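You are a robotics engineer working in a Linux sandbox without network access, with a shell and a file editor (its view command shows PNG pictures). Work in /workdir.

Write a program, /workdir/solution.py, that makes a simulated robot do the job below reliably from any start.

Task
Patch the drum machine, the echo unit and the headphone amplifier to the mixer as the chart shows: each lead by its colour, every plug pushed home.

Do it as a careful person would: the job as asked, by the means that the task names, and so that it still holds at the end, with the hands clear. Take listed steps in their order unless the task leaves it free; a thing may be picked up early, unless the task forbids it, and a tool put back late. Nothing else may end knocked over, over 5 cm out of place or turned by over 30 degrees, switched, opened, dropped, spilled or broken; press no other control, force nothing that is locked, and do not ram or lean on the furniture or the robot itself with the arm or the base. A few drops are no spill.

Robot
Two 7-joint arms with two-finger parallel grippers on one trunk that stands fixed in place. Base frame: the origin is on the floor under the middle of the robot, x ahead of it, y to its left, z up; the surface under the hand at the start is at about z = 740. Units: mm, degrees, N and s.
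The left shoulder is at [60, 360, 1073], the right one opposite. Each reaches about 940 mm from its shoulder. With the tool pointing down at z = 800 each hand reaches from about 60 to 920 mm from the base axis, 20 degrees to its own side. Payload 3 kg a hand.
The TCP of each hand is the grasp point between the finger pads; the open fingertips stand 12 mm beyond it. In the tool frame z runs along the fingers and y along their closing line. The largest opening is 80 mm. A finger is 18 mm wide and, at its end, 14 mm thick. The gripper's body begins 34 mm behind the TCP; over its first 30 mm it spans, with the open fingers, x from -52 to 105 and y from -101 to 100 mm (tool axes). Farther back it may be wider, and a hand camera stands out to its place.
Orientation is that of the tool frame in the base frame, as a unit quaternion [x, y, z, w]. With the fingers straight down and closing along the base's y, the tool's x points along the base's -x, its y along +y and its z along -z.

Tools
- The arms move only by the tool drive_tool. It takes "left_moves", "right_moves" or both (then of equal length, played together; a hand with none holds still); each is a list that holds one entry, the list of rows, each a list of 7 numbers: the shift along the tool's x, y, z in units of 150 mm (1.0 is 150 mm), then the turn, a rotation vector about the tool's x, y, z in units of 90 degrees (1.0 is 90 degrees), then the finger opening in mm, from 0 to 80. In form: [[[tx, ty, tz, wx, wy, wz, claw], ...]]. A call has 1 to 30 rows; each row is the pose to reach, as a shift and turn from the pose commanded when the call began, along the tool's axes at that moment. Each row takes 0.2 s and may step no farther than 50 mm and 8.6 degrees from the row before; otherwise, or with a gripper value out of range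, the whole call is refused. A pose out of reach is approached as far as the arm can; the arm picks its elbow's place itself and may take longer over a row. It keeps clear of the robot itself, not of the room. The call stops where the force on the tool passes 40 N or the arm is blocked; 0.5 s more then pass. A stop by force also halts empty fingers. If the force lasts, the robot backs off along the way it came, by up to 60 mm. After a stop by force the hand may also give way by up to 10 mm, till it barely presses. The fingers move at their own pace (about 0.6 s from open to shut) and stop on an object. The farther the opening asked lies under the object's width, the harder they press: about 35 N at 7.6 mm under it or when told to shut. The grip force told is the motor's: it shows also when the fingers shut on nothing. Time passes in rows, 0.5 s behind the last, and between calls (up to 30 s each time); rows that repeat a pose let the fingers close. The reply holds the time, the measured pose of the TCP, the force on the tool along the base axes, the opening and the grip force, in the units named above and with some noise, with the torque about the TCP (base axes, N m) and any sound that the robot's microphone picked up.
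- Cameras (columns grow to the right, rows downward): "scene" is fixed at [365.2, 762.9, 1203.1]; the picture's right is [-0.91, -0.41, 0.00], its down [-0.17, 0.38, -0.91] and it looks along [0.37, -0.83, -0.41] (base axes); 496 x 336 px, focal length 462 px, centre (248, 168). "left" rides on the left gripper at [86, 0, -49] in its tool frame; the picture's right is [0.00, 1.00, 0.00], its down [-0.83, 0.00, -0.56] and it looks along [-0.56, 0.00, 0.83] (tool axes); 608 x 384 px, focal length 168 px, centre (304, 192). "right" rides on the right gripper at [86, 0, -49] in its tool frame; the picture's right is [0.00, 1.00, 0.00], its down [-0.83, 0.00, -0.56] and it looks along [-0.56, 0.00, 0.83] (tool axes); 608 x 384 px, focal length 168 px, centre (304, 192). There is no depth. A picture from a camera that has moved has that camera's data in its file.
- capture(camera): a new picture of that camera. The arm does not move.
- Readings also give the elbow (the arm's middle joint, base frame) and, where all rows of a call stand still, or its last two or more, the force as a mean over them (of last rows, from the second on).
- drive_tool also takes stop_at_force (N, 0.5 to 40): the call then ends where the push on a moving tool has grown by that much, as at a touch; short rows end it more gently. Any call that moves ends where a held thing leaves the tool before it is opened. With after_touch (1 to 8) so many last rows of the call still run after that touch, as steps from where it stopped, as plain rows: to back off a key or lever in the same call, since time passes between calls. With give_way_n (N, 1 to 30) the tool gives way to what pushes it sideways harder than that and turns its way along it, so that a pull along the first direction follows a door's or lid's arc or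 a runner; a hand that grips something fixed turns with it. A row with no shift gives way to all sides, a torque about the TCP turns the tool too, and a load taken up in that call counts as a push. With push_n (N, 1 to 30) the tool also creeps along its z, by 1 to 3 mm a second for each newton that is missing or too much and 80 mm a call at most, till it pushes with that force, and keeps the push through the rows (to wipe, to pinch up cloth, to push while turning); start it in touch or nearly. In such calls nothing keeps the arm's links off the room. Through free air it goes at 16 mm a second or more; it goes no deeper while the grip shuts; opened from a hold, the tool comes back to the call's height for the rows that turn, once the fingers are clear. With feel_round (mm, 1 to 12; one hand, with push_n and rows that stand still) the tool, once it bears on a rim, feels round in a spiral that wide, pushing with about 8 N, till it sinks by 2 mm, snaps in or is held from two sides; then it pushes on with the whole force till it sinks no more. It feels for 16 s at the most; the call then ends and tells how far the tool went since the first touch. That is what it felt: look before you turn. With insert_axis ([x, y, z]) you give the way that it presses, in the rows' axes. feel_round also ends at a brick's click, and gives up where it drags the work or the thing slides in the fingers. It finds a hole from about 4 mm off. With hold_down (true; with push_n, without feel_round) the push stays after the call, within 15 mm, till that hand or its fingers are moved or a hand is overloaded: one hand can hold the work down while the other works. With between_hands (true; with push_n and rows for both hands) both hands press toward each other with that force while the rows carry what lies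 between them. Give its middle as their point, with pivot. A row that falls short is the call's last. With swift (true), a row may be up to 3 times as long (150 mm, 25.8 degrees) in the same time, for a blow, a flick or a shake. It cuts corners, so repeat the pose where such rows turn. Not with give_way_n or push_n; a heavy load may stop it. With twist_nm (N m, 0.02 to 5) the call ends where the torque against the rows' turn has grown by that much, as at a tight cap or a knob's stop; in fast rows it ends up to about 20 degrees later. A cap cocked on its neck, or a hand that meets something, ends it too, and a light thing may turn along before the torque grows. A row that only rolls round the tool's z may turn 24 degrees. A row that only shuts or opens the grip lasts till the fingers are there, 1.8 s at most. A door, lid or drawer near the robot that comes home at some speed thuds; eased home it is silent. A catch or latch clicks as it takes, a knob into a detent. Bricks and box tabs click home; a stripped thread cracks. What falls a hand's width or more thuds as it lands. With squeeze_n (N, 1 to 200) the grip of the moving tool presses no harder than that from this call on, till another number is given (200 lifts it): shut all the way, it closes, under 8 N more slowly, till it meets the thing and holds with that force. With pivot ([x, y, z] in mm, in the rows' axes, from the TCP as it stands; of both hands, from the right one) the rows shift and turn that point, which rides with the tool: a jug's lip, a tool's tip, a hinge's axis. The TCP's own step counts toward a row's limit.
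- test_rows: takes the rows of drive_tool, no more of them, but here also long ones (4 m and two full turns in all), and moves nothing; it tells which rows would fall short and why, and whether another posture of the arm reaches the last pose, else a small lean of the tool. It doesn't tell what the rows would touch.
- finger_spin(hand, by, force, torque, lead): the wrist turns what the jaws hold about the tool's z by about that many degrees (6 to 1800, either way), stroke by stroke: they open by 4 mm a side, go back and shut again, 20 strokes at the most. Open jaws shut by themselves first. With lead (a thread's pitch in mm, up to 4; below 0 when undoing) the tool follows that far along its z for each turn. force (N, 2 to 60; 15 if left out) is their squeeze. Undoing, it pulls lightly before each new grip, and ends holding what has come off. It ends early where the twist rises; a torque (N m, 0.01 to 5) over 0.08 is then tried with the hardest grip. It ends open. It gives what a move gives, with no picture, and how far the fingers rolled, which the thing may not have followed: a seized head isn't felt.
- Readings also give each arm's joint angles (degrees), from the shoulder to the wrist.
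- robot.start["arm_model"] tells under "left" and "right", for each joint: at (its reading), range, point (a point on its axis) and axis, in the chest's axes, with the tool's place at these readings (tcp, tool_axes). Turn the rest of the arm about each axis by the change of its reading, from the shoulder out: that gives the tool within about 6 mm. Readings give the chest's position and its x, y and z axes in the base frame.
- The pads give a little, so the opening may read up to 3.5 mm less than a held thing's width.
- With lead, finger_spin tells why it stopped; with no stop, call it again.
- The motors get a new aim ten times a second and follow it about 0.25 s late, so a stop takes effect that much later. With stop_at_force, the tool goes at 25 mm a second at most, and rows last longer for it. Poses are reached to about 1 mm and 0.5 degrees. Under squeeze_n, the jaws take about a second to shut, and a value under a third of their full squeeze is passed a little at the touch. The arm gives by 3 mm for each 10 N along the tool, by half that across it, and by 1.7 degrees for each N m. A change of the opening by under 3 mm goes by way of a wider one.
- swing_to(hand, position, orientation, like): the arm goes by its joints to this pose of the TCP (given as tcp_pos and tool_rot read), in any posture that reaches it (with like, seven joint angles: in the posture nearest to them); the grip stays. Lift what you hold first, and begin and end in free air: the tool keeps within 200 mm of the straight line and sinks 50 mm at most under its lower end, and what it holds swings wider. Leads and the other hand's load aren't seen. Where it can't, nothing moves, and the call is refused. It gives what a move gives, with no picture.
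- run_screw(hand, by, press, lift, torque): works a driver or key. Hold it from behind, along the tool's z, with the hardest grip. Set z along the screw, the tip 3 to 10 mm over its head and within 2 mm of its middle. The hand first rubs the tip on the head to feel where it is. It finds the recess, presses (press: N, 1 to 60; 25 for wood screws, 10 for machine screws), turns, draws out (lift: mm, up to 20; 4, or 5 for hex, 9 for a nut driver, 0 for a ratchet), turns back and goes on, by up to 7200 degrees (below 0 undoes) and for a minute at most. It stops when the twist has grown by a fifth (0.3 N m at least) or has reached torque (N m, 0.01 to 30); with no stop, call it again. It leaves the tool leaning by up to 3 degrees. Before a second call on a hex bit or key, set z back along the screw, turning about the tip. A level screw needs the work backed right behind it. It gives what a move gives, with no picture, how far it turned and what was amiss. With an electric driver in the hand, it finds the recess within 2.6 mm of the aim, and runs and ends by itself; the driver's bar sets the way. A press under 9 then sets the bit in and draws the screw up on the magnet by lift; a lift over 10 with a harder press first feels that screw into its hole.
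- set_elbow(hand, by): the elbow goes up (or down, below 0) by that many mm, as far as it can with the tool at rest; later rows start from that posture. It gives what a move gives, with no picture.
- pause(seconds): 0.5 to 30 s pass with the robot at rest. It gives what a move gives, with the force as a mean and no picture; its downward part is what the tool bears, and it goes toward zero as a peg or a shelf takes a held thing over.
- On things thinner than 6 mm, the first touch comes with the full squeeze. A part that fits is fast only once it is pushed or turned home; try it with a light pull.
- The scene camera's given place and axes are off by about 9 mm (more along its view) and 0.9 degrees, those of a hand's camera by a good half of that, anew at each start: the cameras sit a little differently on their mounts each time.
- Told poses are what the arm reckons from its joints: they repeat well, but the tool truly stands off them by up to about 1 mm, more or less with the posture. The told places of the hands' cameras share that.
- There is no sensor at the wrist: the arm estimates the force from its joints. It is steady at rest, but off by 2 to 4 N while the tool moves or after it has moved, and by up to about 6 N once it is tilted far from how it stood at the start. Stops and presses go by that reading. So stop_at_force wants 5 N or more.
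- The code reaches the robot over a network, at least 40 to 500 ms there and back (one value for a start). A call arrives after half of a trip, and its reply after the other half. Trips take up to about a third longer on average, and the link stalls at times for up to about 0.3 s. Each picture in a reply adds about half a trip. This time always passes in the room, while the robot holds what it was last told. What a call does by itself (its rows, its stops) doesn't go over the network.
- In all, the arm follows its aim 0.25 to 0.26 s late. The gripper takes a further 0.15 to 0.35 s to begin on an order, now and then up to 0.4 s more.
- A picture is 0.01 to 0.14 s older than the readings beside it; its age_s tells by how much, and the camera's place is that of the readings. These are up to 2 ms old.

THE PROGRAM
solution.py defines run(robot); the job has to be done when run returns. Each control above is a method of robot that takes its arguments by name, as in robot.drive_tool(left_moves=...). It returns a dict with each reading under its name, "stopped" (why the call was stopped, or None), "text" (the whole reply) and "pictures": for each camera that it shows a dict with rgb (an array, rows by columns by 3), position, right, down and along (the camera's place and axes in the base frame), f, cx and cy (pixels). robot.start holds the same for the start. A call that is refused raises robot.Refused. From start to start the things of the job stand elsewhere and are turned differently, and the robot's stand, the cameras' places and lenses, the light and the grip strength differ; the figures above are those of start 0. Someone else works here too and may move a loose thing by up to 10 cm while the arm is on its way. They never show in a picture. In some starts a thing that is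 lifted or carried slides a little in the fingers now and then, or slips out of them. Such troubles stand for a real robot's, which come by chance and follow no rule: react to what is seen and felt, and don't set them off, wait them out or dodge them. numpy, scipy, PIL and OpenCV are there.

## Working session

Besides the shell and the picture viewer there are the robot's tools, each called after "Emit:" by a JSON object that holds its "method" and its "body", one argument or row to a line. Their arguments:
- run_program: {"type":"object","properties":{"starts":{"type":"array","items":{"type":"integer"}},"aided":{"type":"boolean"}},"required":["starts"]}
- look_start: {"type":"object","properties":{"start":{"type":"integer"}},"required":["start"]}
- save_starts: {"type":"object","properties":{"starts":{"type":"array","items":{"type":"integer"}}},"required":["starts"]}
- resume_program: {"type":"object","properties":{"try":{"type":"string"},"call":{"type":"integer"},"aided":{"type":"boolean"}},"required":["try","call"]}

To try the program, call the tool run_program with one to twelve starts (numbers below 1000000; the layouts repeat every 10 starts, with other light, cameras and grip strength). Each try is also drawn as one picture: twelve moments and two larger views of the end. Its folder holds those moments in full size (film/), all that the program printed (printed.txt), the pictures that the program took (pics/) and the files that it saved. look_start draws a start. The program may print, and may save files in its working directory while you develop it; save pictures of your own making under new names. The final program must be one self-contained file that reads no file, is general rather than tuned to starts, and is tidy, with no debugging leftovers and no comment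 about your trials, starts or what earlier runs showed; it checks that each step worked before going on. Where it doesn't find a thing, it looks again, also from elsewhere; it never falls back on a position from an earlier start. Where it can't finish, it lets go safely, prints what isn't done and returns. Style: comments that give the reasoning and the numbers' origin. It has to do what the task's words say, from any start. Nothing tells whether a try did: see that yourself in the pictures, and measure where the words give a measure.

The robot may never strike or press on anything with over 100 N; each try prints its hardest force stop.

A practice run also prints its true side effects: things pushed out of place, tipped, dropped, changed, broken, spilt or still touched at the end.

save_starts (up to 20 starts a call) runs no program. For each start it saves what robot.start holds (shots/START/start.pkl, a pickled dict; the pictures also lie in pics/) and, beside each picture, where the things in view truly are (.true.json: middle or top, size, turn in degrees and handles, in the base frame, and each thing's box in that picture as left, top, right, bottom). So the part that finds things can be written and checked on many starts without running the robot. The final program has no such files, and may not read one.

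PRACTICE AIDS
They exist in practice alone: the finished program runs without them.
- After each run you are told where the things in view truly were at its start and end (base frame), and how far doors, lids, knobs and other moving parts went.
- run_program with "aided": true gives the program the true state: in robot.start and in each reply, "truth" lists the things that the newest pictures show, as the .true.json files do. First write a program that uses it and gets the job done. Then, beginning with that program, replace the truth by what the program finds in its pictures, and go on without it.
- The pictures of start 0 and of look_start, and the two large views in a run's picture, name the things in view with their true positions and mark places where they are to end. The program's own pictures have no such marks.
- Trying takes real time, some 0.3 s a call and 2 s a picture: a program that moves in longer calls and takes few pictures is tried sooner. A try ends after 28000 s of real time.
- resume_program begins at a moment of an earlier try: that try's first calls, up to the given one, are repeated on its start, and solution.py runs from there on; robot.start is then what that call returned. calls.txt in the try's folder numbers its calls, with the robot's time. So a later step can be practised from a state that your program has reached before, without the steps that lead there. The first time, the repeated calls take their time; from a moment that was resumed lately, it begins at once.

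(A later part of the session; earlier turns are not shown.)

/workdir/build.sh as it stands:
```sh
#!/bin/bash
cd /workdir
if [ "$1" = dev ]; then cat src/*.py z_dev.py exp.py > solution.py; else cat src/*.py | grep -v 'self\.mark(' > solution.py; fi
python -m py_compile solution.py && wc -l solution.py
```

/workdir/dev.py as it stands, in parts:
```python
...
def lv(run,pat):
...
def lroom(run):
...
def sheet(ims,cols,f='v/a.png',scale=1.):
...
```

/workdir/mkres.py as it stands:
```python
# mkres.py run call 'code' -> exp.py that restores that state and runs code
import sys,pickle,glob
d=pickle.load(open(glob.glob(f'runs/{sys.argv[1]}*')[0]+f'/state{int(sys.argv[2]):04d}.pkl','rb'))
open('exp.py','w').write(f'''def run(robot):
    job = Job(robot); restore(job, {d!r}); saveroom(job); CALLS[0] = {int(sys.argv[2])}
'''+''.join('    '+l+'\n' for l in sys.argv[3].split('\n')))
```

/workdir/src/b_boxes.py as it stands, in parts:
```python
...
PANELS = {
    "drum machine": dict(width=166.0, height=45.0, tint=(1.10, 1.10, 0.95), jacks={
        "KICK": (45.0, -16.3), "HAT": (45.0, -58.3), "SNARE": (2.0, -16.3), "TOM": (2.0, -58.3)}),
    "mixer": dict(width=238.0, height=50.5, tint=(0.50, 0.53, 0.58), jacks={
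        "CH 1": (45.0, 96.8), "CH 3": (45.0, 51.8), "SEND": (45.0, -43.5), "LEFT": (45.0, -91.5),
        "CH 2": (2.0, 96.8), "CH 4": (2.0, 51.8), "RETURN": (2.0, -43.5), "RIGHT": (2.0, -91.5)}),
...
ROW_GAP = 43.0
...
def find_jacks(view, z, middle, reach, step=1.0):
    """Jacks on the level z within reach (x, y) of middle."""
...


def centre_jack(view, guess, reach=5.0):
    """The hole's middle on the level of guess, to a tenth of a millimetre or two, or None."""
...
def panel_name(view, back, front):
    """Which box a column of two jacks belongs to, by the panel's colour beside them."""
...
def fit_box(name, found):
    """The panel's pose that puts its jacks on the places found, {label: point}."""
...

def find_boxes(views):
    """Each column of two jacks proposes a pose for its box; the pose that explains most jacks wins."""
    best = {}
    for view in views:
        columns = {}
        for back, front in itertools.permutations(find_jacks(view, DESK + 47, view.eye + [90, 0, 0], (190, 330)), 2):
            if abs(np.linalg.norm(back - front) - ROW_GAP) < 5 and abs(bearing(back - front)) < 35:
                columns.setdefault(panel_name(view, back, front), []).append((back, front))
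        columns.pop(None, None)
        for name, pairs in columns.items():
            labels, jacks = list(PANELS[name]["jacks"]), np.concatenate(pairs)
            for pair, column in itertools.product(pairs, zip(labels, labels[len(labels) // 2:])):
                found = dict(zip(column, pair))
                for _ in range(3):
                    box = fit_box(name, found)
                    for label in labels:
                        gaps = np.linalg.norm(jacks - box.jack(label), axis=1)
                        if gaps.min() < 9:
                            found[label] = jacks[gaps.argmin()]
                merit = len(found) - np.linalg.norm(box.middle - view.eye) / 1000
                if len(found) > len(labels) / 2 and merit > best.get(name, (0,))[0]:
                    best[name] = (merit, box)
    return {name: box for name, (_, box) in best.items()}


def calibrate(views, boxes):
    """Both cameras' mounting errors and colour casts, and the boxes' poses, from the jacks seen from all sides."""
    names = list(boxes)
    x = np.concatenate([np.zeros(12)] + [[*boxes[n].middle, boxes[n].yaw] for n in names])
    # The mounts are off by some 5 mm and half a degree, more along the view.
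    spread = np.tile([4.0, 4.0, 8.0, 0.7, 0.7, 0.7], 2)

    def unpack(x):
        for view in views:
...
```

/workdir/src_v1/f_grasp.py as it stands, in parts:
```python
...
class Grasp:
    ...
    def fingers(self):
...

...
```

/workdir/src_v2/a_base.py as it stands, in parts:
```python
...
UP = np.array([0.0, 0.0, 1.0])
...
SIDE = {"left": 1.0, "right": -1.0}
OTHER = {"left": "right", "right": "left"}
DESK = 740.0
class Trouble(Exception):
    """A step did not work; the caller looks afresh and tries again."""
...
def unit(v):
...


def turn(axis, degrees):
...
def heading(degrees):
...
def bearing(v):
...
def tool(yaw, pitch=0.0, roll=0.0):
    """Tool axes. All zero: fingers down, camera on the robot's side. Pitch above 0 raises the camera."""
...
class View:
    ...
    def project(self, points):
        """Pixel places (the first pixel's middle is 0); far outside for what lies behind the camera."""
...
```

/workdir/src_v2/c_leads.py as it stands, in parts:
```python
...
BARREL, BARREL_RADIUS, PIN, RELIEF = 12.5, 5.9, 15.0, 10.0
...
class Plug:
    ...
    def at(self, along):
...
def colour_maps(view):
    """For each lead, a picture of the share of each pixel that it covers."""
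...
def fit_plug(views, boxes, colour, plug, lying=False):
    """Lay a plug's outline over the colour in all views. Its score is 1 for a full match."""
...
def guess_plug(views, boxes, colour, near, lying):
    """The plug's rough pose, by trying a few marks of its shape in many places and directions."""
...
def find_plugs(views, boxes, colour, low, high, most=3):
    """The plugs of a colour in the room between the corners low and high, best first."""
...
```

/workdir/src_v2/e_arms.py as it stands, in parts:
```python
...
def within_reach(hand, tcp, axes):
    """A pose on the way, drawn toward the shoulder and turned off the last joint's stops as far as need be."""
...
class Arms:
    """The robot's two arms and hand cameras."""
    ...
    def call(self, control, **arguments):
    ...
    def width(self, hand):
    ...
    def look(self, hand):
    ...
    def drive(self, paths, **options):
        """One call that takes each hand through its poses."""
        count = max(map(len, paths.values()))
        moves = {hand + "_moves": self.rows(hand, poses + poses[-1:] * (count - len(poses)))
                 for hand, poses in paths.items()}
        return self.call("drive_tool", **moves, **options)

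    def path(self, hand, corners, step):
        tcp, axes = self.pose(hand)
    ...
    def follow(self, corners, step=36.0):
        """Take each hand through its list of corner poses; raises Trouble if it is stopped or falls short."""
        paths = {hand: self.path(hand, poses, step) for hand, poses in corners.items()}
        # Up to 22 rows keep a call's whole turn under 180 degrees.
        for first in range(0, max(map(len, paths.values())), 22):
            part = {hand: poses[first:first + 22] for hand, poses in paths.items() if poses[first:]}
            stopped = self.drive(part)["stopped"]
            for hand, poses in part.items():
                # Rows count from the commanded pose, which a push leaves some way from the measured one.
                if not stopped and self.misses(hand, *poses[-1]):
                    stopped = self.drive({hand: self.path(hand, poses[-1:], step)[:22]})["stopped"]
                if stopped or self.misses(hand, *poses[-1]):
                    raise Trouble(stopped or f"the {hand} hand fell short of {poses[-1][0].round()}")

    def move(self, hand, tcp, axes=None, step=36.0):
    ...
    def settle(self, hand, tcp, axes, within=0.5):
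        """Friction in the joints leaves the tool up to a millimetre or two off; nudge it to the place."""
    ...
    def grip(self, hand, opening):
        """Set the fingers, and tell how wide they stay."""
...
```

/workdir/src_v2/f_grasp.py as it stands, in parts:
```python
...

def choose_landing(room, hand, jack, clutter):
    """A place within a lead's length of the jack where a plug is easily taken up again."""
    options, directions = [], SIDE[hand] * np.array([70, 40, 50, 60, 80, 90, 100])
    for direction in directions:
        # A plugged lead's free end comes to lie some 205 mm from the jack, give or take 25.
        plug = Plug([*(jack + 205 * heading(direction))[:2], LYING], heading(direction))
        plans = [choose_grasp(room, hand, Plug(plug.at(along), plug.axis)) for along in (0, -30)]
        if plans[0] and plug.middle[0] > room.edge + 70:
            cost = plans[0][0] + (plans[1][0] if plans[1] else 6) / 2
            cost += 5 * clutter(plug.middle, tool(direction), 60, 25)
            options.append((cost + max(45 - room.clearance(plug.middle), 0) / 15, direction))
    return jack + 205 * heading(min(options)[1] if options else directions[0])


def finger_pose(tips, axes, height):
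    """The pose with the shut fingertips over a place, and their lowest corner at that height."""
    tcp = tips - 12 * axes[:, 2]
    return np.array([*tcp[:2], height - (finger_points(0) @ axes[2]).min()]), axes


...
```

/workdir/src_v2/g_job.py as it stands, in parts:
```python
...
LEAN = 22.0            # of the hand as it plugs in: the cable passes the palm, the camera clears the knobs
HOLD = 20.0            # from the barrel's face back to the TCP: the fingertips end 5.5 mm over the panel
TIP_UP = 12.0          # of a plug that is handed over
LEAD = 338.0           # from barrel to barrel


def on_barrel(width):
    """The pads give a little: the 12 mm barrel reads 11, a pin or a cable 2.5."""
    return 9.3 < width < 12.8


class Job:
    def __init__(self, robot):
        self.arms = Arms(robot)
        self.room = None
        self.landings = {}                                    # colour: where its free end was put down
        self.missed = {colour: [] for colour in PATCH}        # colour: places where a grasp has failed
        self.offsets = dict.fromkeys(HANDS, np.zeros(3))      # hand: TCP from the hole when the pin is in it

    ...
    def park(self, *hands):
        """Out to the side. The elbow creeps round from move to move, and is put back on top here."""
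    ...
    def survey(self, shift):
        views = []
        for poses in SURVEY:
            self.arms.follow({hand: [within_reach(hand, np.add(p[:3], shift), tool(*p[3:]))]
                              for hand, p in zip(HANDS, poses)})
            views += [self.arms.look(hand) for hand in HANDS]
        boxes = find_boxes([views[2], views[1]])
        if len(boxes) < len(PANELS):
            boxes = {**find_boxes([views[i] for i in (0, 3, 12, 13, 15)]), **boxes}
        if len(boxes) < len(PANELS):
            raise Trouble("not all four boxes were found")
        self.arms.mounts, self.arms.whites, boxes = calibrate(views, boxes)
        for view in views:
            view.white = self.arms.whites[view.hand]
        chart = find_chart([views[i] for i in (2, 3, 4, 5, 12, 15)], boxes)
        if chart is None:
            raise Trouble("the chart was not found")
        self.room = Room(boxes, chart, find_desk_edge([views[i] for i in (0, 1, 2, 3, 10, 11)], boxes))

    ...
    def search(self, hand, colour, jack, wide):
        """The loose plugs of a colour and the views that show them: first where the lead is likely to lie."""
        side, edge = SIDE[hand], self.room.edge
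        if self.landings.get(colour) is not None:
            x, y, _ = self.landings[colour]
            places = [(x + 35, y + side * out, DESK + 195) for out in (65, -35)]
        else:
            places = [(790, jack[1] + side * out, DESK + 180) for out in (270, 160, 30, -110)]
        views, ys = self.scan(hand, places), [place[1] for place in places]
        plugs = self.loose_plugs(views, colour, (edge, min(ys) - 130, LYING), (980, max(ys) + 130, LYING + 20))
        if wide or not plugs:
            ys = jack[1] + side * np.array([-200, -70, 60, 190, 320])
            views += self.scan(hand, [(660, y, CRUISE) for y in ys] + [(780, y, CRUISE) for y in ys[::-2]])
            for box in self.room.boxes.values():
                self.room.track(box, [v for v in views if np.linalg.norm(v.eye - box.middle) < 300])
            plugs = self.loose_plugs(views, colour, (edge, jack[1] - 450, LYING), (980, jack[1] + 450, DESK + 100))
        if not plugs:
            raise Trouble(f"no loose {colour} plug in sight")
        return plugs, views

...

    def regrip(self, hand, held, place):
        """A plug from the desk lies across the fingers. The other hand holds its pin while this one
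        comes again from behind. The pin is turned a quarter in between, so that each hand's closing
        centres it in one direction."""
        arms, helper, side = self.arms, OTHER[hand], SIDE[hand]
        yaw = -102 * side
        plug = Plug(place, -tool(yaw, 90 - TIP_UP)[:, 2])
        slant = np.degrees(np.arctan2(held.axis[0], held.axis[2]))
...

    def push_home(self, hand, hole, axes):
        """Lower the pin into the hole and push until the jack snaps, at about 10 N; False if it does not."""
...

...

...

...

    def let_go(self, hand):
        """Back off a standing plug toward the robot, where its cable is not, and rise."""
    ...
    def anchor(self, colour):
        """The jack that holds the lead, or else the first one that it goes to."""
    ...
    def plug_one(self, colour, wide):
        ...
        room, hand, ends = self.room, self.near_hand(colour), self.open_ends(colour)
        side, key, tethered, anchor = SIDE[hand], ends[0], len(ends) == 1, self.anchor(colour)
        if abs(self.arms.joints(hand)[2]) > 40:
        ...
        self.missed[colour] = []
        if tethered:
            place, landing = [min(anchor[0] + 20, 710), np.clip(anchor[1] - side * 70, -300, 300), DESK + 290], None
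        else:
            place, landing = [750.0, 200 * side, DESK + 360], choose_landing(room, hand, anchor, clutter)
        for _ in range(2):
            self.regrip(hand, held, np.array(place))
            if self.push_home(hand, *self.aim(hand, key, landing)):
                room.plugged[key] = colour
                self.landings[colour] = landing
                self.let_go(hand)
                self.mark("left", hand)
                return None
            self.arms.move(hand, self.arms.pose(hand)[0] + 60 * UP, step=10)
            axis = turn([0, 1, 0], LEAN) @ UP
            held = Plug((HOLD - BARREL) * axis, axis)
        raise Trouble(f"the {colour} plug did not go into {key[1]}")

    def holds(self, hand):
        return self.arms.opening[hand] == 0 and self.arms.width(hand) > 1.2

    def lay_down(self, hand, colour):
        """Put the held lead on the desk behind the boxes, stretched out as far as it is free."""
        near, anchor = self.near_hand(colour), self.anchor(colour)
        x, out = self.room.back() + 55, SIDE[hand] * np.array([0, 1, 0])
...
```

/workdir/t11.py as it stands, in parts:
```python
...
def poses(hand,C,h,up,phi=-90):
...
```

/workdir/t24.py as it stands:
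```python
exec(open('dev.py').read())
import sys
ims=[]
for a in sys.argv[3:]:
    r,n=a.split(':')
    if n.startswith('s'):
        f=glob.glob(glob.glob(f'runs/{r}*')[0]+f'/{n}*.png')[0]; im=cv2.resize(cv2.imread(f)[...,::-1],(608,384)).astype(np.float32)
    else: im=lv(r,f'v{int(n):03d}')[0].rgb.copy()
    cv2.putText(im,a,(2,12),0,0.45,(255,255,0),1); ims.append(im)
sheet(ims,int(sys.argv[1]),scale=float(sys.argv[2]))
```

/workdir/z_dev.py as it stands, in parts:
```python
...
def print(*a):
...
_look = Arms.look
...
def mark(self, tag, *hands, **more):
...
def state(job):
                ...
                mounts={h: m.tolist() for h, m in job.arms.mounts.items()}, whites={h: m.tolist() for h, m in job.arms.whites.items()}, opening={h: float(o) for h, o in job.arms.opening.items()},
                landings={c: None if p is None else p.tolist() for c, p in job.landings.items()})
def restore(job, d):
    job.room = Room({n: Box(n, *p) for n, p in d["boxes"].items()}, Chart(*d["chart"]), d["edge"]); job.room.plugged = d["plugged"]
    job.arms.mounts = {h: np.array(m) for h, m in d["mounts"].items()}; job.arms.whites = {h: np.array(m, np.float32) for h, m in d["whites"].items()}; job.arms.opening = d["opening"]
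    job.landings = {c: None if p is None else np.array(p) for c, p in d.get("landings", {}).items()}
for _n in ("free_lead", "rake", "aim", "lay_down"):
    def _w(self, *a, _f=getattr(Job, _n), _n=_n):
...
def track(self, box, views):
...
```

```bash
cd /workdir && python - <<'E'
p='src/b_boxes.py'; s=open(p).read()
old=s[s.index("def find_boxes(views):"):s.index("def calibrate(")]
new='''def boxes_in(view):
    """Each column of two jacks proposes a pose for its box; it counts if it explains most of that box's jacks."""
    columns = {}
    for back, front in itertools.permutations(find_jacks(view, DESK + 47, view.eye + [90, 0, 0], (190, 330)), 2):
        if abs(np.linalg.norm(back - front) - ROW_GAP) < 5 and abs(bearing(back - front)) < 35:
            columns.setdefault(panel_name(view, back, front), []).append((back, front))
    columns.pop(None, None)
    for name, pairs in columns.items():
        labels, jacks = list(PANELS[name]["jacks"]), np.concatenate(pairs)
        for pair, column in itertools.product(pairs, zip(labels, labels[len(labels) // 2:])):
            found = dict(zip(column, pair))
            for _ in range(3):
                box = fit_box(name, found)
                for label in labels:
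                    gaps = np.linalg.norm(jacks - box.jack(label), axis=1)
                    if gaps.min() < 9:
                        found[label] = jacks[gaps.argmin()]
            if len(found) > len(labels) / 2:
                yield box


def find_boxes(views):
    """For each box, the pose on which most views agree."""
    seen = [box for view in views for box in boxes_in(view)]

    def support(box):
        return sum(max(25 - np.linalg.norm(b.middle - box.middle), 0) for b in seen if b.name == box.name)
    return {box.name: box for box in sorted(seen, key=support)}


'''
s=s.replace(old,new)
open(p,'w').write(s)

p='src/g_job.py'; s=open(p).read()
s=s.replace('''        boxes = find_boxes([views[2], views[1]])
        if len(boxes) < len(PANELS):
            boxes = {**find_boxes([views[i] for i in (0, 3, 12, 13, 15)]), **boxes}
''','''        boxes = find_boxes(views[:4] + views[10:])
''')
# ---- catch
a=s.index("    def regrip(self"); b=s.index("    def push_home(self")
s=s[:a]+'''    def retake(self, hand, plug):
        """Take the barrel from behind, as for plugging in, while the other hand holds the pin."""
        arms, helper = self.arms, OTHER[hand]
        tcp, axes = plug.at(BARREL - HOLD), from_behind(hand)
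        arms.opening[hand] = 28.0
        arms.move(hand, *within_reach(hand, tcp + 40 * axes[:, 0] - 35 * axes[:, 2], axes))
        self.mark("behind", hand, helper)
        arms.move(hand, tcp, axes, step=10)
        arms.settle(hand, tcp, axes)
        if not on_barrel(arms.grip(hand, 0)):
            arms.grip(hand, 28)
            raise Trouble("the plug was not taken from the other hand")
        arms.grip(helper, 30)
        self.mark("retaken", hand, helper)
        tcp, axes = arms.pose(helper)
        arms.move(helper, tcp - 50 * axes[:, 2], step=20)
        arms.move(helper, tcp - 150 * axes[:, 2])

    def regrip(self, hand, held, place):
        """A plug from the desk lies across the fingers. The other hand holds its pin while this one
        comes again from behind. The pin is turned a quarter in between, so that each hand's closing
        centres it in one direction."""
        arms, helper, side = self.arms, OTHER[hand], SIDE[hand]
        yaw, plug = HANDING * side, Plug(place, handing_axis(hand))
        slant = np.degrees(np.arctan2(held.axis[0], held.axis[2]))
        # The helper's camera keeps to the side where the first hand's camera is not.
        if slant < 0:
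            showing, holding = tool(yaw, -90 - TIP_UP - slant), tool(yaw, 90 - TIP_UP)
        else:
            showing, holding = tool(yaw + 180, 90 + TIP_UP - slant), tool(yaw + 180, TIP_UP - 90)
        turned = tool(yaw, 90 - TIP_UP) @ turn(UP, -90 * side)
        shown = place - showing @ held.middle
        here, now = arms.pose(hand)
        # The cable stays behind the boxes until it hangs free.
        behind = self.room.back() + 45
        rise = [(max(here[0], behind), here[1], max(here[2], DESK + 120)),
                (behind, (here[1] + shown[1]) / 2, max(here[2], shown[2] - 40))]
        arms.follow({hand: [within_reach(hand, p, now) for p in rise] + [(shown, showing)]})
        if not on_barrel(arms.width(hand)):
            raise Trouble("the plug slipped out")
        arms.opening[helper] = 30.0
        arms.follow({helper: [(plug.at(150), holding), (plug.at(80), holding)]})
        plug.middle = arms.pose(hand)[0] + arms.pose(hand)[1] @ held.middle
        self.mark("shown", hand, helper)
        gap = self.pinch(helper, plug.at(BARREL + 12), holding, plug.axis)
        arms.grip(hand, 40)
        self.mark("vise", hand, helper)
        vise, clear = arms.pose(helper)[0], plug.at(-95) + 110 * UP
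        arms.follow({hand: [within_reach(hand, *pose) for pose in (
            (shown - 45 * showing[:, 2], showing), (clear, showing), (clear, from_behind(hand)))]})
        arms.move(helper, vise, turned)
        self.retake(hand, Plug(arms.pose(helper)[0] - (BARREL + 12 + gap) * plug.axis, plug.axis))

    def pinch(self, hand, tcp, axes, axis):
        """Shut on a pin; at tcp the fingers would touch the barrel's face. Returns their likely gap to it."""
        arms, opening = self.arms, self.arms.opening[hand]
        # If the fingers shut on the barrel's edge, the plug sticks out farther than thought.
        for gap in (2.5, 6.0, 10.0):
            arms.move(hand, tcp + gap * axis, axes, step=14)
            arms.settle(hand, tcp + gap * axis, axes)
            if 1.2 < arms.grip(hand, 0) < 6:
                return max(gap - 2, 2.5)
            missed = arms.width(hand) <= 1.2
            arms.grip(hand, opening)
            if missed:
                break
        raise Trouble("the second hand missed the pin")

    def catch(self, hand, colour):
        """The lead hangs from one hand, and the other takes its lower plug by the pin; returns it in that hand's axes."""
        arms, helper, side = self.arms, OTHER[hand], SIDE[hand]
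        top = np.array([700.0, 0, DESK + 640])
        plug = Plug(top + [10, 45 * side, -305], -UP)
        looks = [tool(side * yaw, 75) for yaw in (-130, -80)]
        looks = [(plug.middle - 80 * axes[:, 2], axes) for axes in looks]
        arms.opening[helper] = 80.0
        here, now = arms.pose(hand)
        arms.follow({hand: [within_reach(hand, [*here[:2], top[2]], now), within_reach(hand, top, now)],
                     helper: [(looks[0][0] - 60 * looks[0][1][:, 2], looks[0][1])]}, step=28)
        views = []
        for pose in looks:
            arms.move(helper, *pose)
            views.append(arms.look(helper))
            self.mark("hanging", helper, helper, helper)
        plugs = find_plugs(views, self.room.boxes, colour, plug.middle - 55, plug.middle + 55)
        self.mark("plans", plugs=plugs, plans=[])
        if not plugs:
            raise Trouble(f"the hanging {colour} plug is not in sight")
        plug = plugs[0]
        axes = across(plug.axis, heading(90 * side))
        # The pin lies 3 mm beyond the TCP, and a finger's flank 10 mm from its middle line at that slant.
        tcp = plug.at(BARREL + 10) - 3 * axes[:, 2]
        arms.opening[helper] = 36.0
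        arms.follow({helper: [(tcp - 80 * axes[:, 2], axes), (tcp - 30 * axes[:, 2], axes)]})
        self.mark("catching", helper)
        self.pinch(helper, tcp, axes, plug.axis)
        self.mark("caught", helper)
        tcp, axes = arms.pose(helper)
        return Plug((plug.middle - tcp) @ axes * [1, 0, 1], plug.axis @ axes * [1, 0, 1])

    def carry(self, hand, key):
        """Bring both ends over the jack, never more than 240 mm apart: one hand pin down, the other beside it."""
        arms, helper, side = self.arms, OTHER[hand], SIDE[hand]
        jack, axes = self.room.jack(key), tool(self.room.boxes[key[0]].yaw, -LEAN)
        vise = arms.pose(helper)[0]
        arms.move(hand, vise + [-20, 10 * side, 210], step=24)
        # The helper rolls its plug's cable from above by the back to below, so that it stays behind both hands.
        arms.follow({hand: [(vise + [-60, 70 * side, 140], axes)],
                     helper: [(vise + [40, -50 * side, 10], across(-heading(0), heading(90 * side)))]})
        self.mark("carried", hand, helper)
        arms.follow({hand: [(jack + [-30, 0, 320], axes)],
                     helper: [(jack + [50, -125 * side, 275], tool(-90 * side, 75))]})
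        arms.follow({hand: [(jack + [-30, 0, 200], axes)],
                     helper: [(jack + [50, -115 * side, 225], tool(-90 * side, 75))]})
        self.mark("carried", hand, helper)

    def hand_back(self, hand, held, jack):
        """The helper turns the caught plug's barrel toward the first hand, which takes it."""
        arms, helper = self.arms, OTHER[hand]
        plug = Plug(jack + [-20, -45 * SIDE[hand], 245], handing_axis(hand))
        level = across(plug.axis, heading(0))
        axes = level @ turn([0, 1, 0], np.degrees(np.arctan2(-held.axis[2], held.axis[0])) * -1 + 10)
        behind = from_behind(hand)
        arms.follow({hand: [within_reach(hand, plug.at(-110) + 90 * UP, behind)]})
        arms.move(helper, plug.middle - axes @ held.middle, axes)
        if not self.holds(helper):
            raise Trouble("the plug slipped out")
        tcp, axes = arms.pose(helper)
        self.retake(hand, Plug(tcp + axes @ held.middle, plug.axis))

    # ------------------------------------------------------------ plugging in

    def aim(self, hand, key):
        """Bring the plug over its jack, pin down, and find the hole; returns it and the tool's axes."""
        arms, box = self.arms, self.room.boxes[key[0]]
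        axes, hover = tool(box.yaw, -LEAN), self.room.jack(key) - 30 * heading(box.yaw)
        corners = [within_reach(hand, [*hover[:2], min(arms.pose(hand)[0][2], DESK + 225)], axes)]
        for height, yaw in ((50, 0), (100, 14), (100, -14)):
            corners.append(within_reach(hand, hover + (HOLD + PIN + height) * UP, tool(box.yaw + yaw, -LEAN)))
            arms.follow({hand: corners}, step=24)
            if not on_barrel(arms.width(hand)):
                raise Trouble("the plug slipped out")
            self.mark("hover", hand)
            self.room.track(box, [arms.look(hand)])
            axes, jack, corners = tool(box.yaw + yaw, -LEAN), self.room.jack(key), []
            arms.move(hand, jack + (HOLD + PIN + 22) * UP, axes, step=16)
            hole = centre_jack(arms.look(hand), jack, 9.0)
            if hole is not None:
                box.middle += hole - jack
                return hole, axes
        raise Trouble(f"{key[1]} of the {key[0]} is not in sight")

'''+s[b:]
a=s.index("        if tethered:\n            place, landing"); b=s.index("    def holds(self")
s=s[:a]+'''        if tethered:
            self.regrip(hand, held, np.array([min(anchor[0] + 20, 710), np.clip(anchor[1], -300, 300), DESK + 290]))
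        else:
            # The mixer's end goes first: there the helper can stay close with the other end.
            self.regrip(hand, held, np.array([750.0, 200 * side, DESK + 360]))
            caught = self.catch(hand, colour)
            self.carry(hand, ends[1])
            self.plug_in(hand, colour, ends[1])
            self.hand_back(hand, caught, room.jack(ends[1]))
        self.park(OTHER[hand])
        return self.plug_in(hand, colour, ends[0])

    def plug_in(self, hand, colour, key):
        for _ in range(2):
            if self.push_home(hand, *self.aim(hand, key)):
                self.room.plugged[key] = colour
                self.let_go(hand)
                self.mark("left", hand)
                return
            self.arms.move(hand, self.arms.pose(hand)[0] + 60 * UP, step=10)
        raise Trouble(f"the {colour} plug did not go into {key[1]}")

'''+s[b:]
s=s.replace('''def on_barrel(width):''','''HANDING = -102.0       # where a handed plug's pin points, for the left hand: across the desk, a little to the front


def handing_axis(hand):
    return -tool(HANDING * SIDE[hand], 90 - TIP_UP)[:, 2]


def from_behind(hand):
    """Tool axes that take a handed plug, with the camera on top: the cable droops under the hand."""
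    return tool(HANDING * SIDE[hand] + 180, 90 + TIP_UP - LEAN)


def across(axis, toward):
    """Tool axes that pinch a pin from the side, slanting 10 degrees to its barrel, with the camera on the pin's side."""
    toward = unit(toward - axis * (toward @ axis))
    return np.column_stack([axis, np.cross(toward, axis), toward]) @ turn([0, 1, 0], -10)


def on_barrel(width):''').replace('''barrel to barrel


HANDING''','''barrel to barrel
HANDING''')
s=s.replace('''        if self.landings.get(colour) is not None:
            x, y, _ = self.landings[colour]
            places = [(x + 35, y + side * out, DESK + 195) for out in (65, -35)]
        else:
            places = [(790, jack[1] + side * out, DESK + 180) for out in (270, 160, 30, -110)]
''','''        places = [(790, jack[1] + side * out, DESK + 180) for out in (270, 160, 30, -110)]
''')
s=s.replace('''        self.landings = {}                                    # colour: where its free end was put down
''','')
s=s.replace("side, key, tethered, anchor = SIDE[hand], ends[0], len(ends) == 1","side, tethered, anchor = SIDE[hand], len(ends) == 1")
s=s.replace('''        axes = level @ turn([0, 1, 0], np.degrees(np.arctan2(-held.axis[2], held.axis[0])) * -1 + 10)
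''','''        axes = level
''').replace('''        level = across(plug.axis, heading(0))
        axes = level
''','''        axes = across(plug.axis, heading(0))
''')
open(p,'w').write(s)

p='src/f_grasp.py'; s=open(p).read()
a=s.index("def choose_landing("); b=s.index("def finger_pose(")
open(p,'w').write(s[:a]+s[b:])

p='src/e_arms.py'; s=open(p).read()
s=s.replace('''        # Up to 22 rows keep a call's whole turn under 180 degrees.
        for first in range(0, max(map(len, paths.values())), 22):
            part = {hand: poses[first:first + 22] for hand, poses in paths.items() if poses[first:]}
''','''        count = max(map(len, paths.values()))
        paths = {hand: [poses[(k + 1) * len(poses) // (count + 1)] for k in range(count)] for hand, poses in paths.items()}
        # Up to 22 rows keep a call's whole turn under 180 degrees.
        for first in range(0, count, 22):
            part = {hand: poses[first:first + 22] for hand, poses in paths.items()}
''')
open(p,'w').write(s)

p='z_dev.py'; s=open(p).read()
s=s.replace(''',
                landings={c: None if p is None else p.tolist() for c, p in job.landings.items()})''',')')
s=s.replace('''    job.landings = {c: None if p is None else np.array(p) for c, p in d.get("landings", {}).items()}
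''','')
open(p,'w').write(s)
E
python - <<'E'
import os; os.chdir('/workdir')
exec(open('dev.py').read())
print(across(-UP,heading(90)))
for n,c in ((3,3),(1,5),(2,5),(4,5),(5,22)): print([(k+1)*n//(c+1) for k in range(c)])
E
python mkres.py 017_start11 25 'global MARKS, SCENES
MARKS="trouble hanging catching caught carried behind retaken".split(); SCENES="trouble hanging caught carried hover left behind retaken".split()
job.plug_one("yellow", False)
job.park(*HANDS)
job.plug_one("black", False)
print("done")' ; ./build.sh dev; head -30 runs/017_start11/calls.txt | tail -8
```

```text
[[ 0.   -1.    0.  ]
 [ 0.17  0.    0.98]
 [-0.98  0.    0.17]]
[0, 1, 2]
[0, 0, 0, 0, 0]
[0, 0, 1, 1, 1]
[0, 1, 2, 2, 3]
[0, 0, 0, 0, 1, 1, 1, 1, 1, 2, 2, 2, 2, 3, 3, 3, 3, 3, 4, 4, 4, 4]
1596 solution.py
23 21.6 s capture
24 21.7 s capture
25 30.1 s drive_tool
26 32.9 s drive_tool
27 32.9 s capture
28 34.7 s drive_tool
29 34.8 s capture
30 36.7 s drive_tool
```

Emit:
{"method": "resume_program", "body": {
  "try": "017_start11",
  "call": 25
}}

```text
start 11: the program crashed; ended at 111 s after 63 calls; force stops 0; side effects: mix yellow lead a is still touched; picture: runs/018_start11/film.png
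truly, at the start (base frame, mm): red patch lead middle [708.0, 91.0, 743.0]; red jack plug middle [673.0, 257.0, 747.0], turned 104.0 degrees; red jack plug middle [742.0, -74.0, 746.0], turned 22.0 degrees; orange patch lead middle [751.0, 181.0, 743.0]; orange jack plug middle [721.0, 347.0, 746.0], turned -171.0 degrees; orange jack plug middle [781.0, 15.0, 746.0], turned 30.0 degrees; yellow patch lead middle [791.0, 172.0, 743.0]; yellow jack plug middle [759.0, 337.0, 746.0], turned -170.0 degrees; yellow jack plug middle [823.0, 6.0, 746.0], turned 12.0 degrees; green patch lead middle [870.0, 151.0, 743.0]; green jack plug middle [878.0, 320.0, 746.0], turned -179.0 degrees; green jack plug middle [862.0, -18.0, 746.0], turned 177.0 degrees; blue patch lead middle [757.0, -365.0, 743.0]; blue jack plug middle [749.0, -197.0, 746.0], turned 2.0 degrees; blue jack plug middle [765.0, -534.0, 746.0], turned -19.0 degrees; purple patch lead middle [805.0, -344.0, 743.0]
truly, at the end (base frame, mm): red patch lead middle [708.0, 91.0, 743.0]; red jack plug middle [673.0, 257.0, 747.0], turned 104.0 degrees; red jack plug middle [742.0, -74.0, 746.0], turned 22.0 degrees; orange patch lead middle [751.0, 181.0, 743.0]; orange jack plug middle [721.0, 347.0, 746.0], turned -171.0 degrees; orange jack plug middle [781.0, 15.0, 746.0], turned 30.0 degrees; yellow patch lead middle [720.0, 46.0, 1248.0]; yellow jack plug middle [698.0, -10.0, 1382.0], turned -11.0 degrees; yellow jack plug middle [723.0, 50.0, 1079.0], turned 147.0 degrees; green patch lead middle [870.0, 151.0, 743.0]; green jack plug middle [878.0, 320.0, 746.0], turned -179.0 degrees; green jack plug middle [862.0, -18.0, 746.0], turned 177.0 degrees; blue patch lead middle [757.0, -365.0,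 743.0]; blue jack plug middle [749.0, -197.0, 746.0], turned 2.0 degrees; blue jack plug middle [765.0, -534.0, 746.0], turned -19.0 degrees; purple patch lead middle [805.0, -344.0, 743.0]
Traceback (most recent call last):
  File "solution.py", line 1593, in run
    job.plug_one("yellow", False)
    ~~~~~~~~~~~~^^^^^^^^^^^^^^^^^
  File "solution.py", line 1555, in plug_one
    return _plug_one(self, colour, wide)
  File "solution.py", line 1388, in plug_one
    caught = self.catch(hand, colour)
  File "solution.py", line 1245, in catch
    raise Trouble(f"the hanging {colour} plug is not in sight")
<run_path>.Trouble: the hanging yellow plug is not in sight
```

```bash
cd /workdir && cut -c1-200 runs/018_start11/log.txt; ls runs/018_start11/*.p* | xargs -n1 basename | tr '\n' ' '; python t24.py 3 0.9 018:7 018:9 018:10 018:11 018:14 018:s014
```

```text
== yellow HAT wide=False t=30 c=25 v=0
  plugs [759.5 334.6 746. ] b101 z0.00 s0.96; [822.    7.9 746. ] b-79 z0.00 s0.95; plans 0.6 [759.5 334.6 753.5] [  0.  -0.   0. 101.]; 4.1 [820.6   9.5 757.6] [-18. -10.   0. -71.]; t=38 c=33
  note spares (1.5,) [760.7 333.6 746. ] 0.9304741404433571 [760.7 333.6 753.5]
  [v007_l_behind t=93 c=63 w=28.2 F=[-0.1, -0.7, -1.5] M=[0.02, -0.16, 0.07] q3=19.9]
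  [v008_r_behind t=93 c=63 w=2.6 F=[0.7, -5.1, 3.3] M=[-0.15, -0.17, 0.14] q3=25.9]
  [v009_l_retaken t=99 c=70 w=11.4 F=[-0.7, -3.3, -2.5] M=[-0.05, 0.23, 0.09] q3=19.9]
  [v010_r_retaken t=99 c=70 w=30.6 F=[0.8, -3.9, 4.2] M=[-0.13, 0.21, 0.24] q3=25.8]
  [v012_r_hanging t=107 c=78 w=80.0 F=[0.6, -7.3, 2.6] M=[0.02, -0.07, 0.31] q3=28.7]
  [v013_r_hanging t=107 c=78 w=80.0 F=[0.6, -7.3, 2.6] M=[0.02, -0.07, 0.31] q3=28.7]
  [v014_r_hanging t=107 c=78 w=80.0 F=[0.6, -7.3, 2.6] M=[0.02, -0.07, 0.31] q3=28.7]
  [v016_r_hanging t=111 c=84 w=80.0 F=[-0.7, -1.8, 3.6] M=[-0.33, -0.1, -0.17] q3=24.5]
  [v017_r_hanging t=111 c=84 w=80.0 F=[-0.7, -1.8, 3.6] M=[-0.33, -0.1, -0.17] q3=24.5]
  [v018_r_hanging t=111 c=84 w=80.0 F=[-0.7, -1.8, 3.6] M=[-0.33, -0.1, -0.17] q3=24.5]
  plugs plans t=111 c=88
film.png room.pkl s008_behind.png s010_retaken.png s014_hanging.png s018_hanging.png solution.py state0025.pkl v001_l_scan.pkl v002_l_scan.pkl v003_l_scan.pkl v004_l_scan.pkl v005_l_take.pkl v006_l_take.pkl v007_l_behind.pkl v008_r_behind.pkl v009_l_retaken.pkl v010_r_retaken.pkl v011_r_catch.pkl v012_r_hanging.pkl v013_r_hanging.pkl v014_r_hanging.pkl v015_r_catch.pkl v016_r_hanging.pkl v017_r_hanging.pkl v018_r_hanging.pkl 
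```

View /workdir/v/a.png

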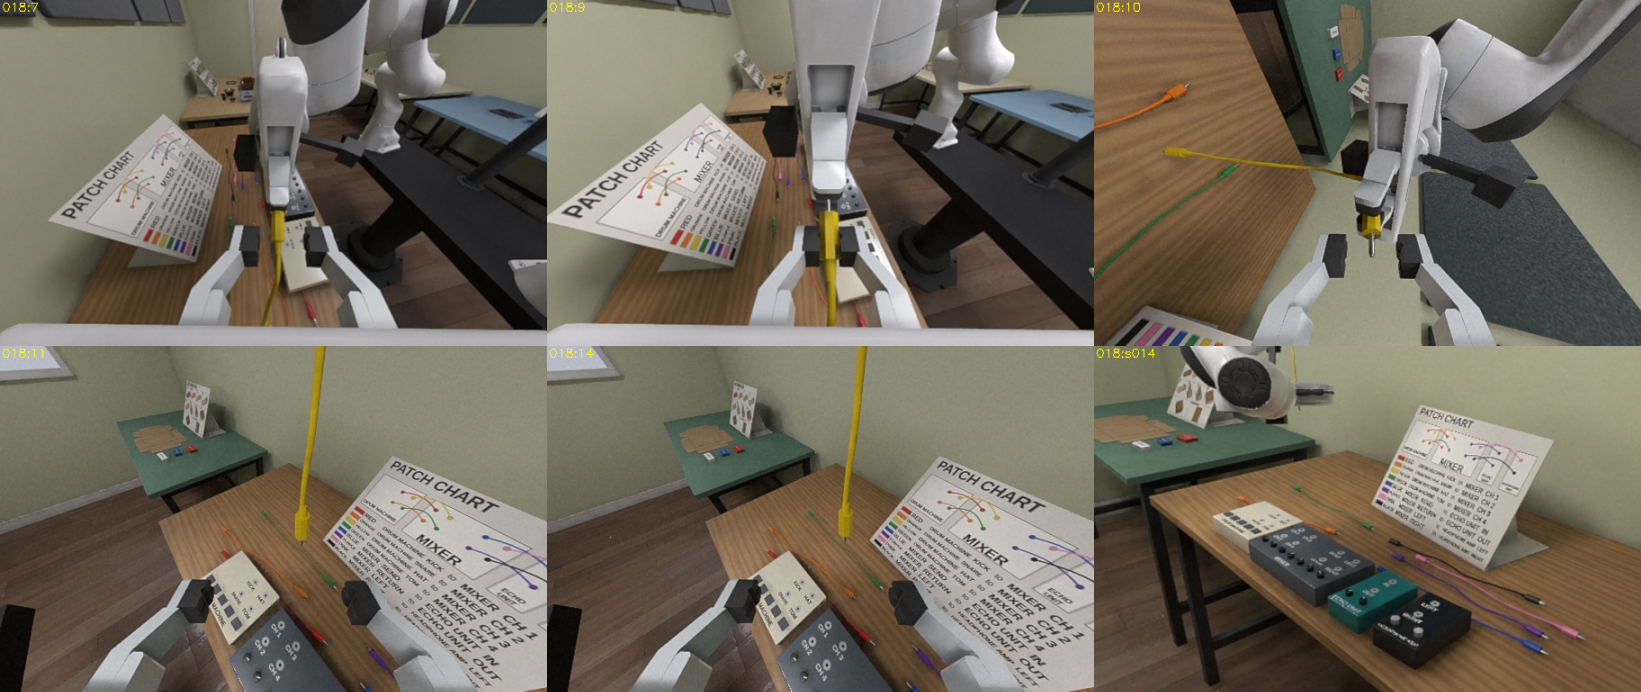

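```bash
cd /workdir && cat > t29.py <<'E'
exec(open('dev.py').read())
R=lroom('018'); V=lv('018','v01[1-8]')
T=np.array([723,50,1079.])
for v in V:
    m=colour_maps(v)['yellow']; u,w=v.project(T).round().astype(int)
    win=(cv2.distanceTransform((m>0.45).astype(np.uint8),cv2.DIST_L2,3)[w-30:w+30,u-30:u+30]); k=np.unravel_index(cv2.GaussianBlur(win,(0,0),3).argmax(),win.shape)
    print(v.name,v.told['t'],u,w,k,win.max(),np.linalg.norm(T-v.eye))
A=[V[0],V[4]]
for p in (guess_plug(A,R.boxes,'yellow',T,False),Plug(T,-UP)):
    q=fit_plug(A,R.boxes,'yellow',p); print(p.middle,p.axis,q.middle,q.axis,q.score)
sheet([A[0].rgb,np.repeat(colour_maps(A[0])['yellow'][...,None],3,2)*255,A[1].rgb,np.repeat(colour_maps(A[1])['yellow'][...,None],3,2)*255],2,scale=.8)
E
python t29.py
```

```text
v011_r_catch 107.2 315 180 (np.int64(42), np.int64(50)) 7.64 154.4249799460329
v012_r_hanging 107.2 315 180 (np.int64(40), np.int64(49)) 7.8015 154.23352007000608
v013_r_hanging 107.2 314 180 (np.int64(38), np.int64(48)) 7.64 154.4554264824551
v014_r_hanging 107.2 314 180 (np.int64(39), np.int64(47)) 7.64 154.5759384605225
v015_r_catch 110.6 322 188 (np.int64(24), np.int64(30)) 6.685 149.43698036298346
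v016_r_hanging 110.6 322 188 (np.int64(24), np.int64(30)) 6.5586 149.44088255236838
v017_r_hanging 110.6 322 188 (np.int64(24), np.int64(30)) 6.685 149.1534149382922
v018_r_hanging 110.6 323 189 (np.int64(23), np.int64(30)) 6.685 149.0331690188193
[ 723.   60. 1069.] [-0.   -0.91 -0.42] [ 721.76   63.62 1064.29] [-0.01 -0.85 -0.52] 0.48959659303553715
[ 723.   50. 1079.] [-0. -0. -1.] [ 722.24   54.18 1072.5 ] [-0.01  0.17 -0.99] 0.463734002346476
```

View /workdir/v/a.png

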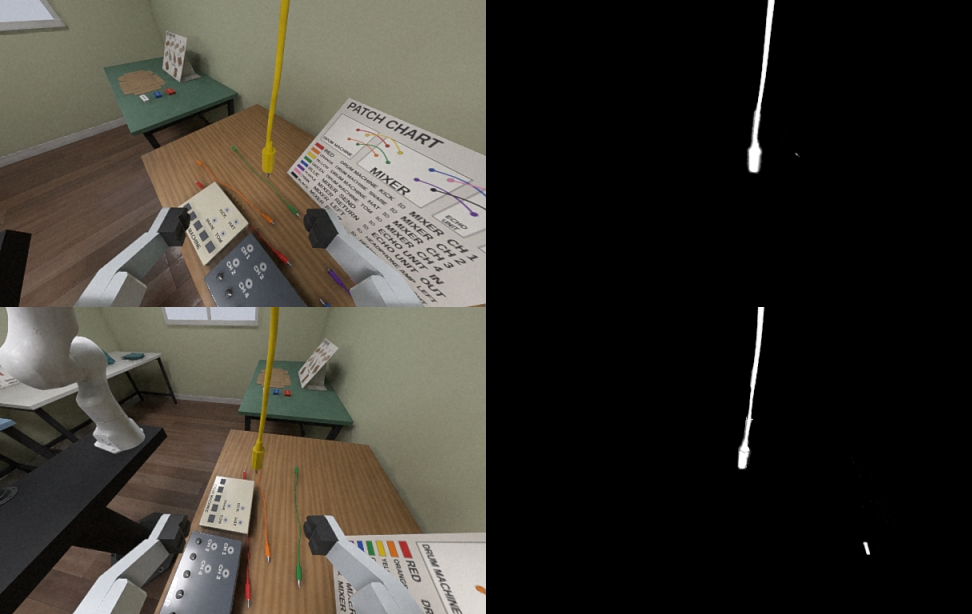

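```bash
cd /workdir && tail -14 runs/018_start11/calls.txt | tr '\n' ';'; cat > exp.py <<'E'
def run(robot):
    a = Arms(robot)
    a.opening = {"left": 0., "right": 80.}
    def track(n):
        out = []
        for i in range(n):
            v = _look(a, "right"); m = cv2.distanceTransform((colour_maps(v)["yellow"] > 0.45).astype(np.uint8), cv2.DIST_L2, 3)[140:260, 250:400]
            w = np.maximum(m - 0.7 * m.max(), 0); c = ndimage.center_of_mass(w)
            out.append(f"{a.told['t']:.1f}:{c[1]:.0f},{c[0]:.0f}")
            a.call("pause", seconds=0.5)
        print(*out)
    track(30)
    print("done")
_r2 = run
def run(robot):
    _r2(robot)
E
./build.sh dev
```

```text
75 101.9 s drive_tool;76 106.3 s drive_tool;77 107.2 s drive_tool;78 107.3 s capture;79 107.4 s capture;80 107.5 s capture;81 107.6 s capture;82 107.7 s capture;83 110.6 s drive_tool;84 110.7 s capture;85 110.8 s capture;86 110.9 s capture;87 111.0 s capture;88 111.1 s capture;1604 solution.py
```

Emit:
{"method": "resume_program", "body": {
  "try": "018_start11",
  "call": 77
}}

```text
start 11: the program ran to its end; ended at 146 s after 60 calls; force stops 0; side effects: mix yellow lead a is still touched; picture: runs/019_start11/film.png
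truly, at the start (base frame, mm): red patch lead middle [708.0, 91.0, 743.0]; red jack plug middle [673.0, 257.0, 747.0], turned 104.0 degrees; red jack plug middle [742.0, -74.0, 746.0], turned 22.0 degrees; orange patch lead middle [751.0, 181.0, 743.0]; orange jack plug middle [721.0, 347.0, 746.0], turned -171.0 degrees; orange jack plug middle [781.0, 15.0, 746.0], turned 30.0 degrees; yellow patch lead middle [791.0, 172.0, 743.0]; yellow jack plug middle [759.0, 337.0, 746.0], turned -170.0 degrees; yellow jack plug middle [823.0, 6.0, 746.0], turned 12.0 degrees; green patch lead middle [870.0, 151.0, 743.0]; green jack plug middle [878.0, 320.0, 746.0], turned -179.0 degrees; green jack plug middle [862.0, -18.0, 746.0], turned 177.0 degrees; blue patch lead middle [757.0, -365.0, 743.0]; blue jack plug middle [749.0, -197.0, 746.0], turned 2.0 degrees; blue jack plug middle [765.0, -534.0, 746.0], turned -19.0 degrees; purple patch lead middle [805.0, -344.0, 743.0]
truly, at the end (base frame, mm): red patch lead middle [708.0, 91.0, 743.0]; red jack plug middle [673.0, 257.0, 747.0], turned 104.0 degrees; red jack plug middle [742.0, -74.0, 746.0], turned 22.0 degrees; orange patch lead middle [751.0, 181.0, 743.0]; orange jack plug middle [721.0, 347.0, 746.0], turned -171.0 degrees; orange jack plug middle [781.0, 15.0, 746.0], turned 30.0 degrees; yellow patch lead middle [720.0, 46.0, 1248.0]; yellow jack plug middle [698.0, -10.0, 1382.0], turned -11.0 degrees; yellow jack plug middle [724.0, 49.0, 1079.0], turned 147.0 degrees; green patch lead middle [870.0, 151.0, 743.0]; green jack plug middle [878.0, 320.0, 746.0], turned -179.0 degrees; green jack plug middle [862.0, -18.0, 746.0], turned 177.0 degrees; blue patch lead middle [757.0, -365.0,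 743.0]; blue jack plug middle [749.0, -197.0, 746.0], turned 2.0 degrees; blue jack plug middle [765.0, -534.0, 746.0], turned -19.0 degrees; purple patch lead middle [805.0, -344.0, 743.0]
```

```bash
cd /workdir && cat runs/019*/log.txt
```

```text
107.2:85,56 108.5:74,43 109.8:68,38 111.1:65,33 112.4:65,34 113.7:65,33 115.0:65,33 116.3:65,34 117.5:65,33 118.8:65,34 120.1:65,34 121.4:65,34 122.7:65,34 124.0:65,34 125.3:65,33 126.6:65,34 127.9:65,33 129.2:65,34 130.4:65,33 131.7:65,34 133.0:65,34 134.3:65,34 135.6:65,33 136.9:65,34 138.2:65,34 139.4:65,33 140.7:65,34 142.0:65,33 143.3:65,33 144.6:65,33
done
```

```bash
cd /workdir && python - <<'E'
p='src/g_job.py'; s=open(p).read()
a=s.index("        views = []\n        for pose in looks:"); b=s.index("        plug = plugs[0]\n")
s=s[:a]+'''        for _ in range(2):
            # The swing of the hanging lead dies down to a third each second or so.
            arms.call("pause", seconds=3)
            views = []
            for pose in looks:
                arms.move(helper, *pose)
                views.append(arms.look(helper))
            plugs = find_plugs(views, self.room.boxes, colour, plug.middle - 55, plug.middle + 55)
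            self.mark("plans", plugs=plugs, plans=[])
            if plugs:
                break
        else:
            raise Trouble(f"the hanging {colour} plug is not in sight")
'''+s[b:]
s=s.replace("top + [10, 45 * side, -305]","top + [15, 48 * side, -303]")
open(p,'w').write(s)
E
python mkres.py 017_start11 25 'global MARKS, SCENES
MARKS="trouble catching caught carried behind retaken".split(); SCENES="trouble caught carried hover left behind retaken".split()
job.plug_one("yellow", False)
job.park(*HANDS)
job.plug_one("black", False)
print("done")' ; ./build.sh dev
```

```text
1600 solution.py
```

Emit:
{"method": "resume_program", "body": {
  "try": "017_start11",
  "call": 25
}}

```text
start 11: the program crashed; ended at 161 s after 87 calls; force stops 0; side effects: mix yellow lead b is still touched; picture: runs/020_start11/film.png
truly, at the start (base frame, mm): red patch lead middle [708.0, 91.0, 743.0]; red jack plug middle [673.0, 257.0, 747.0], turned 104.0 degrees; red jack plug middle [742.0, -74.0, 746.0], turned 22.0 degrees; orange patch lead middle [751.0, 181.0, 743.0]; orange jack plug middle [721.0, 347.0, 746.0], turned -171.0 degrees; orange jack plug middle [781.0, 15.0, 746.0], turned 30.0 degrees; yellow patch lead middle [791.0, 172.0, 743.0]; yellow jack plug middle [759.0, 337.0, 746.0], turned -170.0 degrees; yellow jack plug middle [823.0, 6.0, 746.0], turned 12.0 degrees; green patch lead middle [870.0, 151.0, 743.0]; green jack plug middle [878.0, 320.0, 746.0], turned -179.0 degrees; green jack plug middle [862.0, -18.0, 746.0], turned 177.0 degrees; blue patch lead middle [757.0, -365.0, 743.0]; blue jack plug middle [749.0, -197.0, 746.0], turned 2.0 degrees; blue jack plug middle [765.0, -534.0, 746.0], turned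 -19.0 degrees; purple patch lead middle [805.0, -344.0, 743.0]
truly, at the end (base frame, mm): red patch lead middle [708.0, 91.0, 743.0]; red jack plug middle [742.0, -74.0, 746.0], turned 22.0 degrees; orange patch lead middle [751.0, 181.0, 743.0]; orange jack plug middle [721.0, 347.0, 746.0], turned -171.0 degrees; orange jack plug middle [781.0, 15.0, 746.0], turned 30.0 degrees; yellow patch lead middle [737.0, -99.0, 921.0]; yellow jack plug middle [685.0, -50.0, 801.0], turned -89.0 degrees; yellow jack plug middle [735.0, -165.0, 991.0], turned 36.0 degrees; green patch lead middle [870.0, 151.0, 743.0]; green jack plug middle [878.0, 320.0, 746.0], turned -179.0 degrees; green jack plug middle [862.0, -18.0, 746.0], turned 177.0 degrees; blue patch lead middle [757.0, -365.0, 743.0]; blue jack plug middle [749.0, -197.0, 746.0], turned 2.0 degrees; blue jack plug middle [765.0, -534.0, 746.0], turned -19.0 degrees; purple patch lead middle [805.0, -344.0, 743.0]; purple jack plug middle [810.0, -175.0, 746.0], turned 15.0 degrees
Traceback (most recent call last):
  File "solution.py", line 1597, in run
    job.plug_one("yellow", False)
    ~~~~~~~~~~~~^^^^^^^^^^^^^^^^^
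  File "solution.py", line 1559, in plug_one
    return _plug_one(self, colour, wide)
  File "solution.py", line 1395, in plug_one
    self.hand_back(hand, caught, room.jack(ends[1]))
    ~~~~~~~~~~~~~~^^^^^^^^^^^^^^^^^^^^^^^^^^^^^^^^^^
  File "solution.py", line 1285, in hand_back
    arms.move(helper, plug.middle - axes @ held.middle, axes)
    ~~~~~~~~~^^^^^^^^^^^^^^^^^^^^^^^^^^^^^^^^^^^^^^^^^^^^^^^^
  File "solution.py", line 757, in move
    self.follow({hand: [(np.asarray(tcp, float), self.pose(hand)[1] if axes is None else axes)]}, step)
    ~~~~~~~~~~~^^^^^^^^^^^^^^^^^^^^^^^^^^^^^^^^^^^^^^^^^^^^^^^^^^^^^^^^^^^^^^^^^^^^^^^^^^^^^^^^^^^^^^^^
  File "solution.py", line 748, in follow
    stopped = self.drive(part)["stopped"]
              ~~~~~~~~~~^^^^^^
  File "solution.py", line 727, in drive
    return self.call("drive_tool", **moves, **options)
           ~~~~~~~~~^^^^^^^^^^^^^^^^^^^^^^^^^^^^^^^^^^
  File "solution.py", line 1549, in call
    reply = _call(self, control, **a)
  File "solution.py", line 697, in call
    raise Trouble(f"{control} was refused: {refusal}") from None
<run_path>.Trouble: drive_tool was refused: row 1 steps farther than a row can; nothing moved
```

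```bash
cd /workdir && cut -c1-130 runs/020*/log.txt | grep -v '^  \[v'; ls runs/020*/s*.png | xargs -n1 basename | tr '\n' ' '
```

```text
== yellow HAT wide=False t=30 c=25 v=0
  plugs [759.5 334.4 746. ] b101 z0.00 s0.96; [822.   8. 746.] b-79 z0.00 s0.95; plans 0.6 [759.5 334.4 753.5] [  0.  -0.   0. 101
  note spares (1.5,) [760.9 333.8 746. ] 0.9318619012381636 [760.9 333.8 753.5]
  plugs [ 724.    49.7 1081.7] b-95 z-1.00 s0.96; plans t=108 c=74
  aim left ('mixer', 'CH 3')
  push [0.3 0.7 7.2] [1.3, 2.2, 1.4] stop  t=141 c=104
  push [0.2 1.5 0.8] [0.5, 3.3, -0.1] stop SNAP t=151 c=105
  push [0.3 1.4 0.8] [-0.3, 2.7, 0.6] stop  t=153 c=106
s008_behind.png s010_retaken.png s014_caught.png s016_carried.png s018_carried.png s018_hover.png s020_left.png 
```

```bash
cd /workdir && python t24.py 3 0.9 020:13 020:14 020:16 020:s018_c 020:s018_h 020:s020 020:18 020:19 020:20; grep '^  \[v' runs/020*/log.txt | tail -7 | cut -c1-130
```

```text
  [v010_r_retaken t=92 c=63 w=29.6 F=[0.8, -4.8, 1.8] M=[0.0, -0.07, 0.2] q3=25.9]
  [v013_r_catching t=115 c=76 w=36.5 F=[-0.2, -4.6, 4.5] M=[-0.49, -0.23, -0.11] q3=44.1]
  [v014_r_caught t=121 c=83 w=2.2 F=[-0.2, -2.4, 4.5] M=[-0.38, -0.12, -0.12] q3=44.6]
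  [v015_l_carried t=127 c=87 w=11.4 F=[1.2, 1.2, 0.9] M=[-0.02, 0.14, -0.18] q3=19.9]
  [v016_r_carried t=127 c=87 w=2.2 F=[-0.6, -4.2, 5.1] M=[-0.51, 0.09, -0.06] q3=39.6]
  [v017_l_carried t=132 c=92 w=11.4 F=[0.2, 1.1, 0.2] M=[0.0, 0.08, -0.08] q3=18.4]
  [v018_r_carried t=132 c=92 w=2.2 F=[0.5, -2.9, 2.5] M=[-0.11, -0.11, 0.11] q3=25.9]
```

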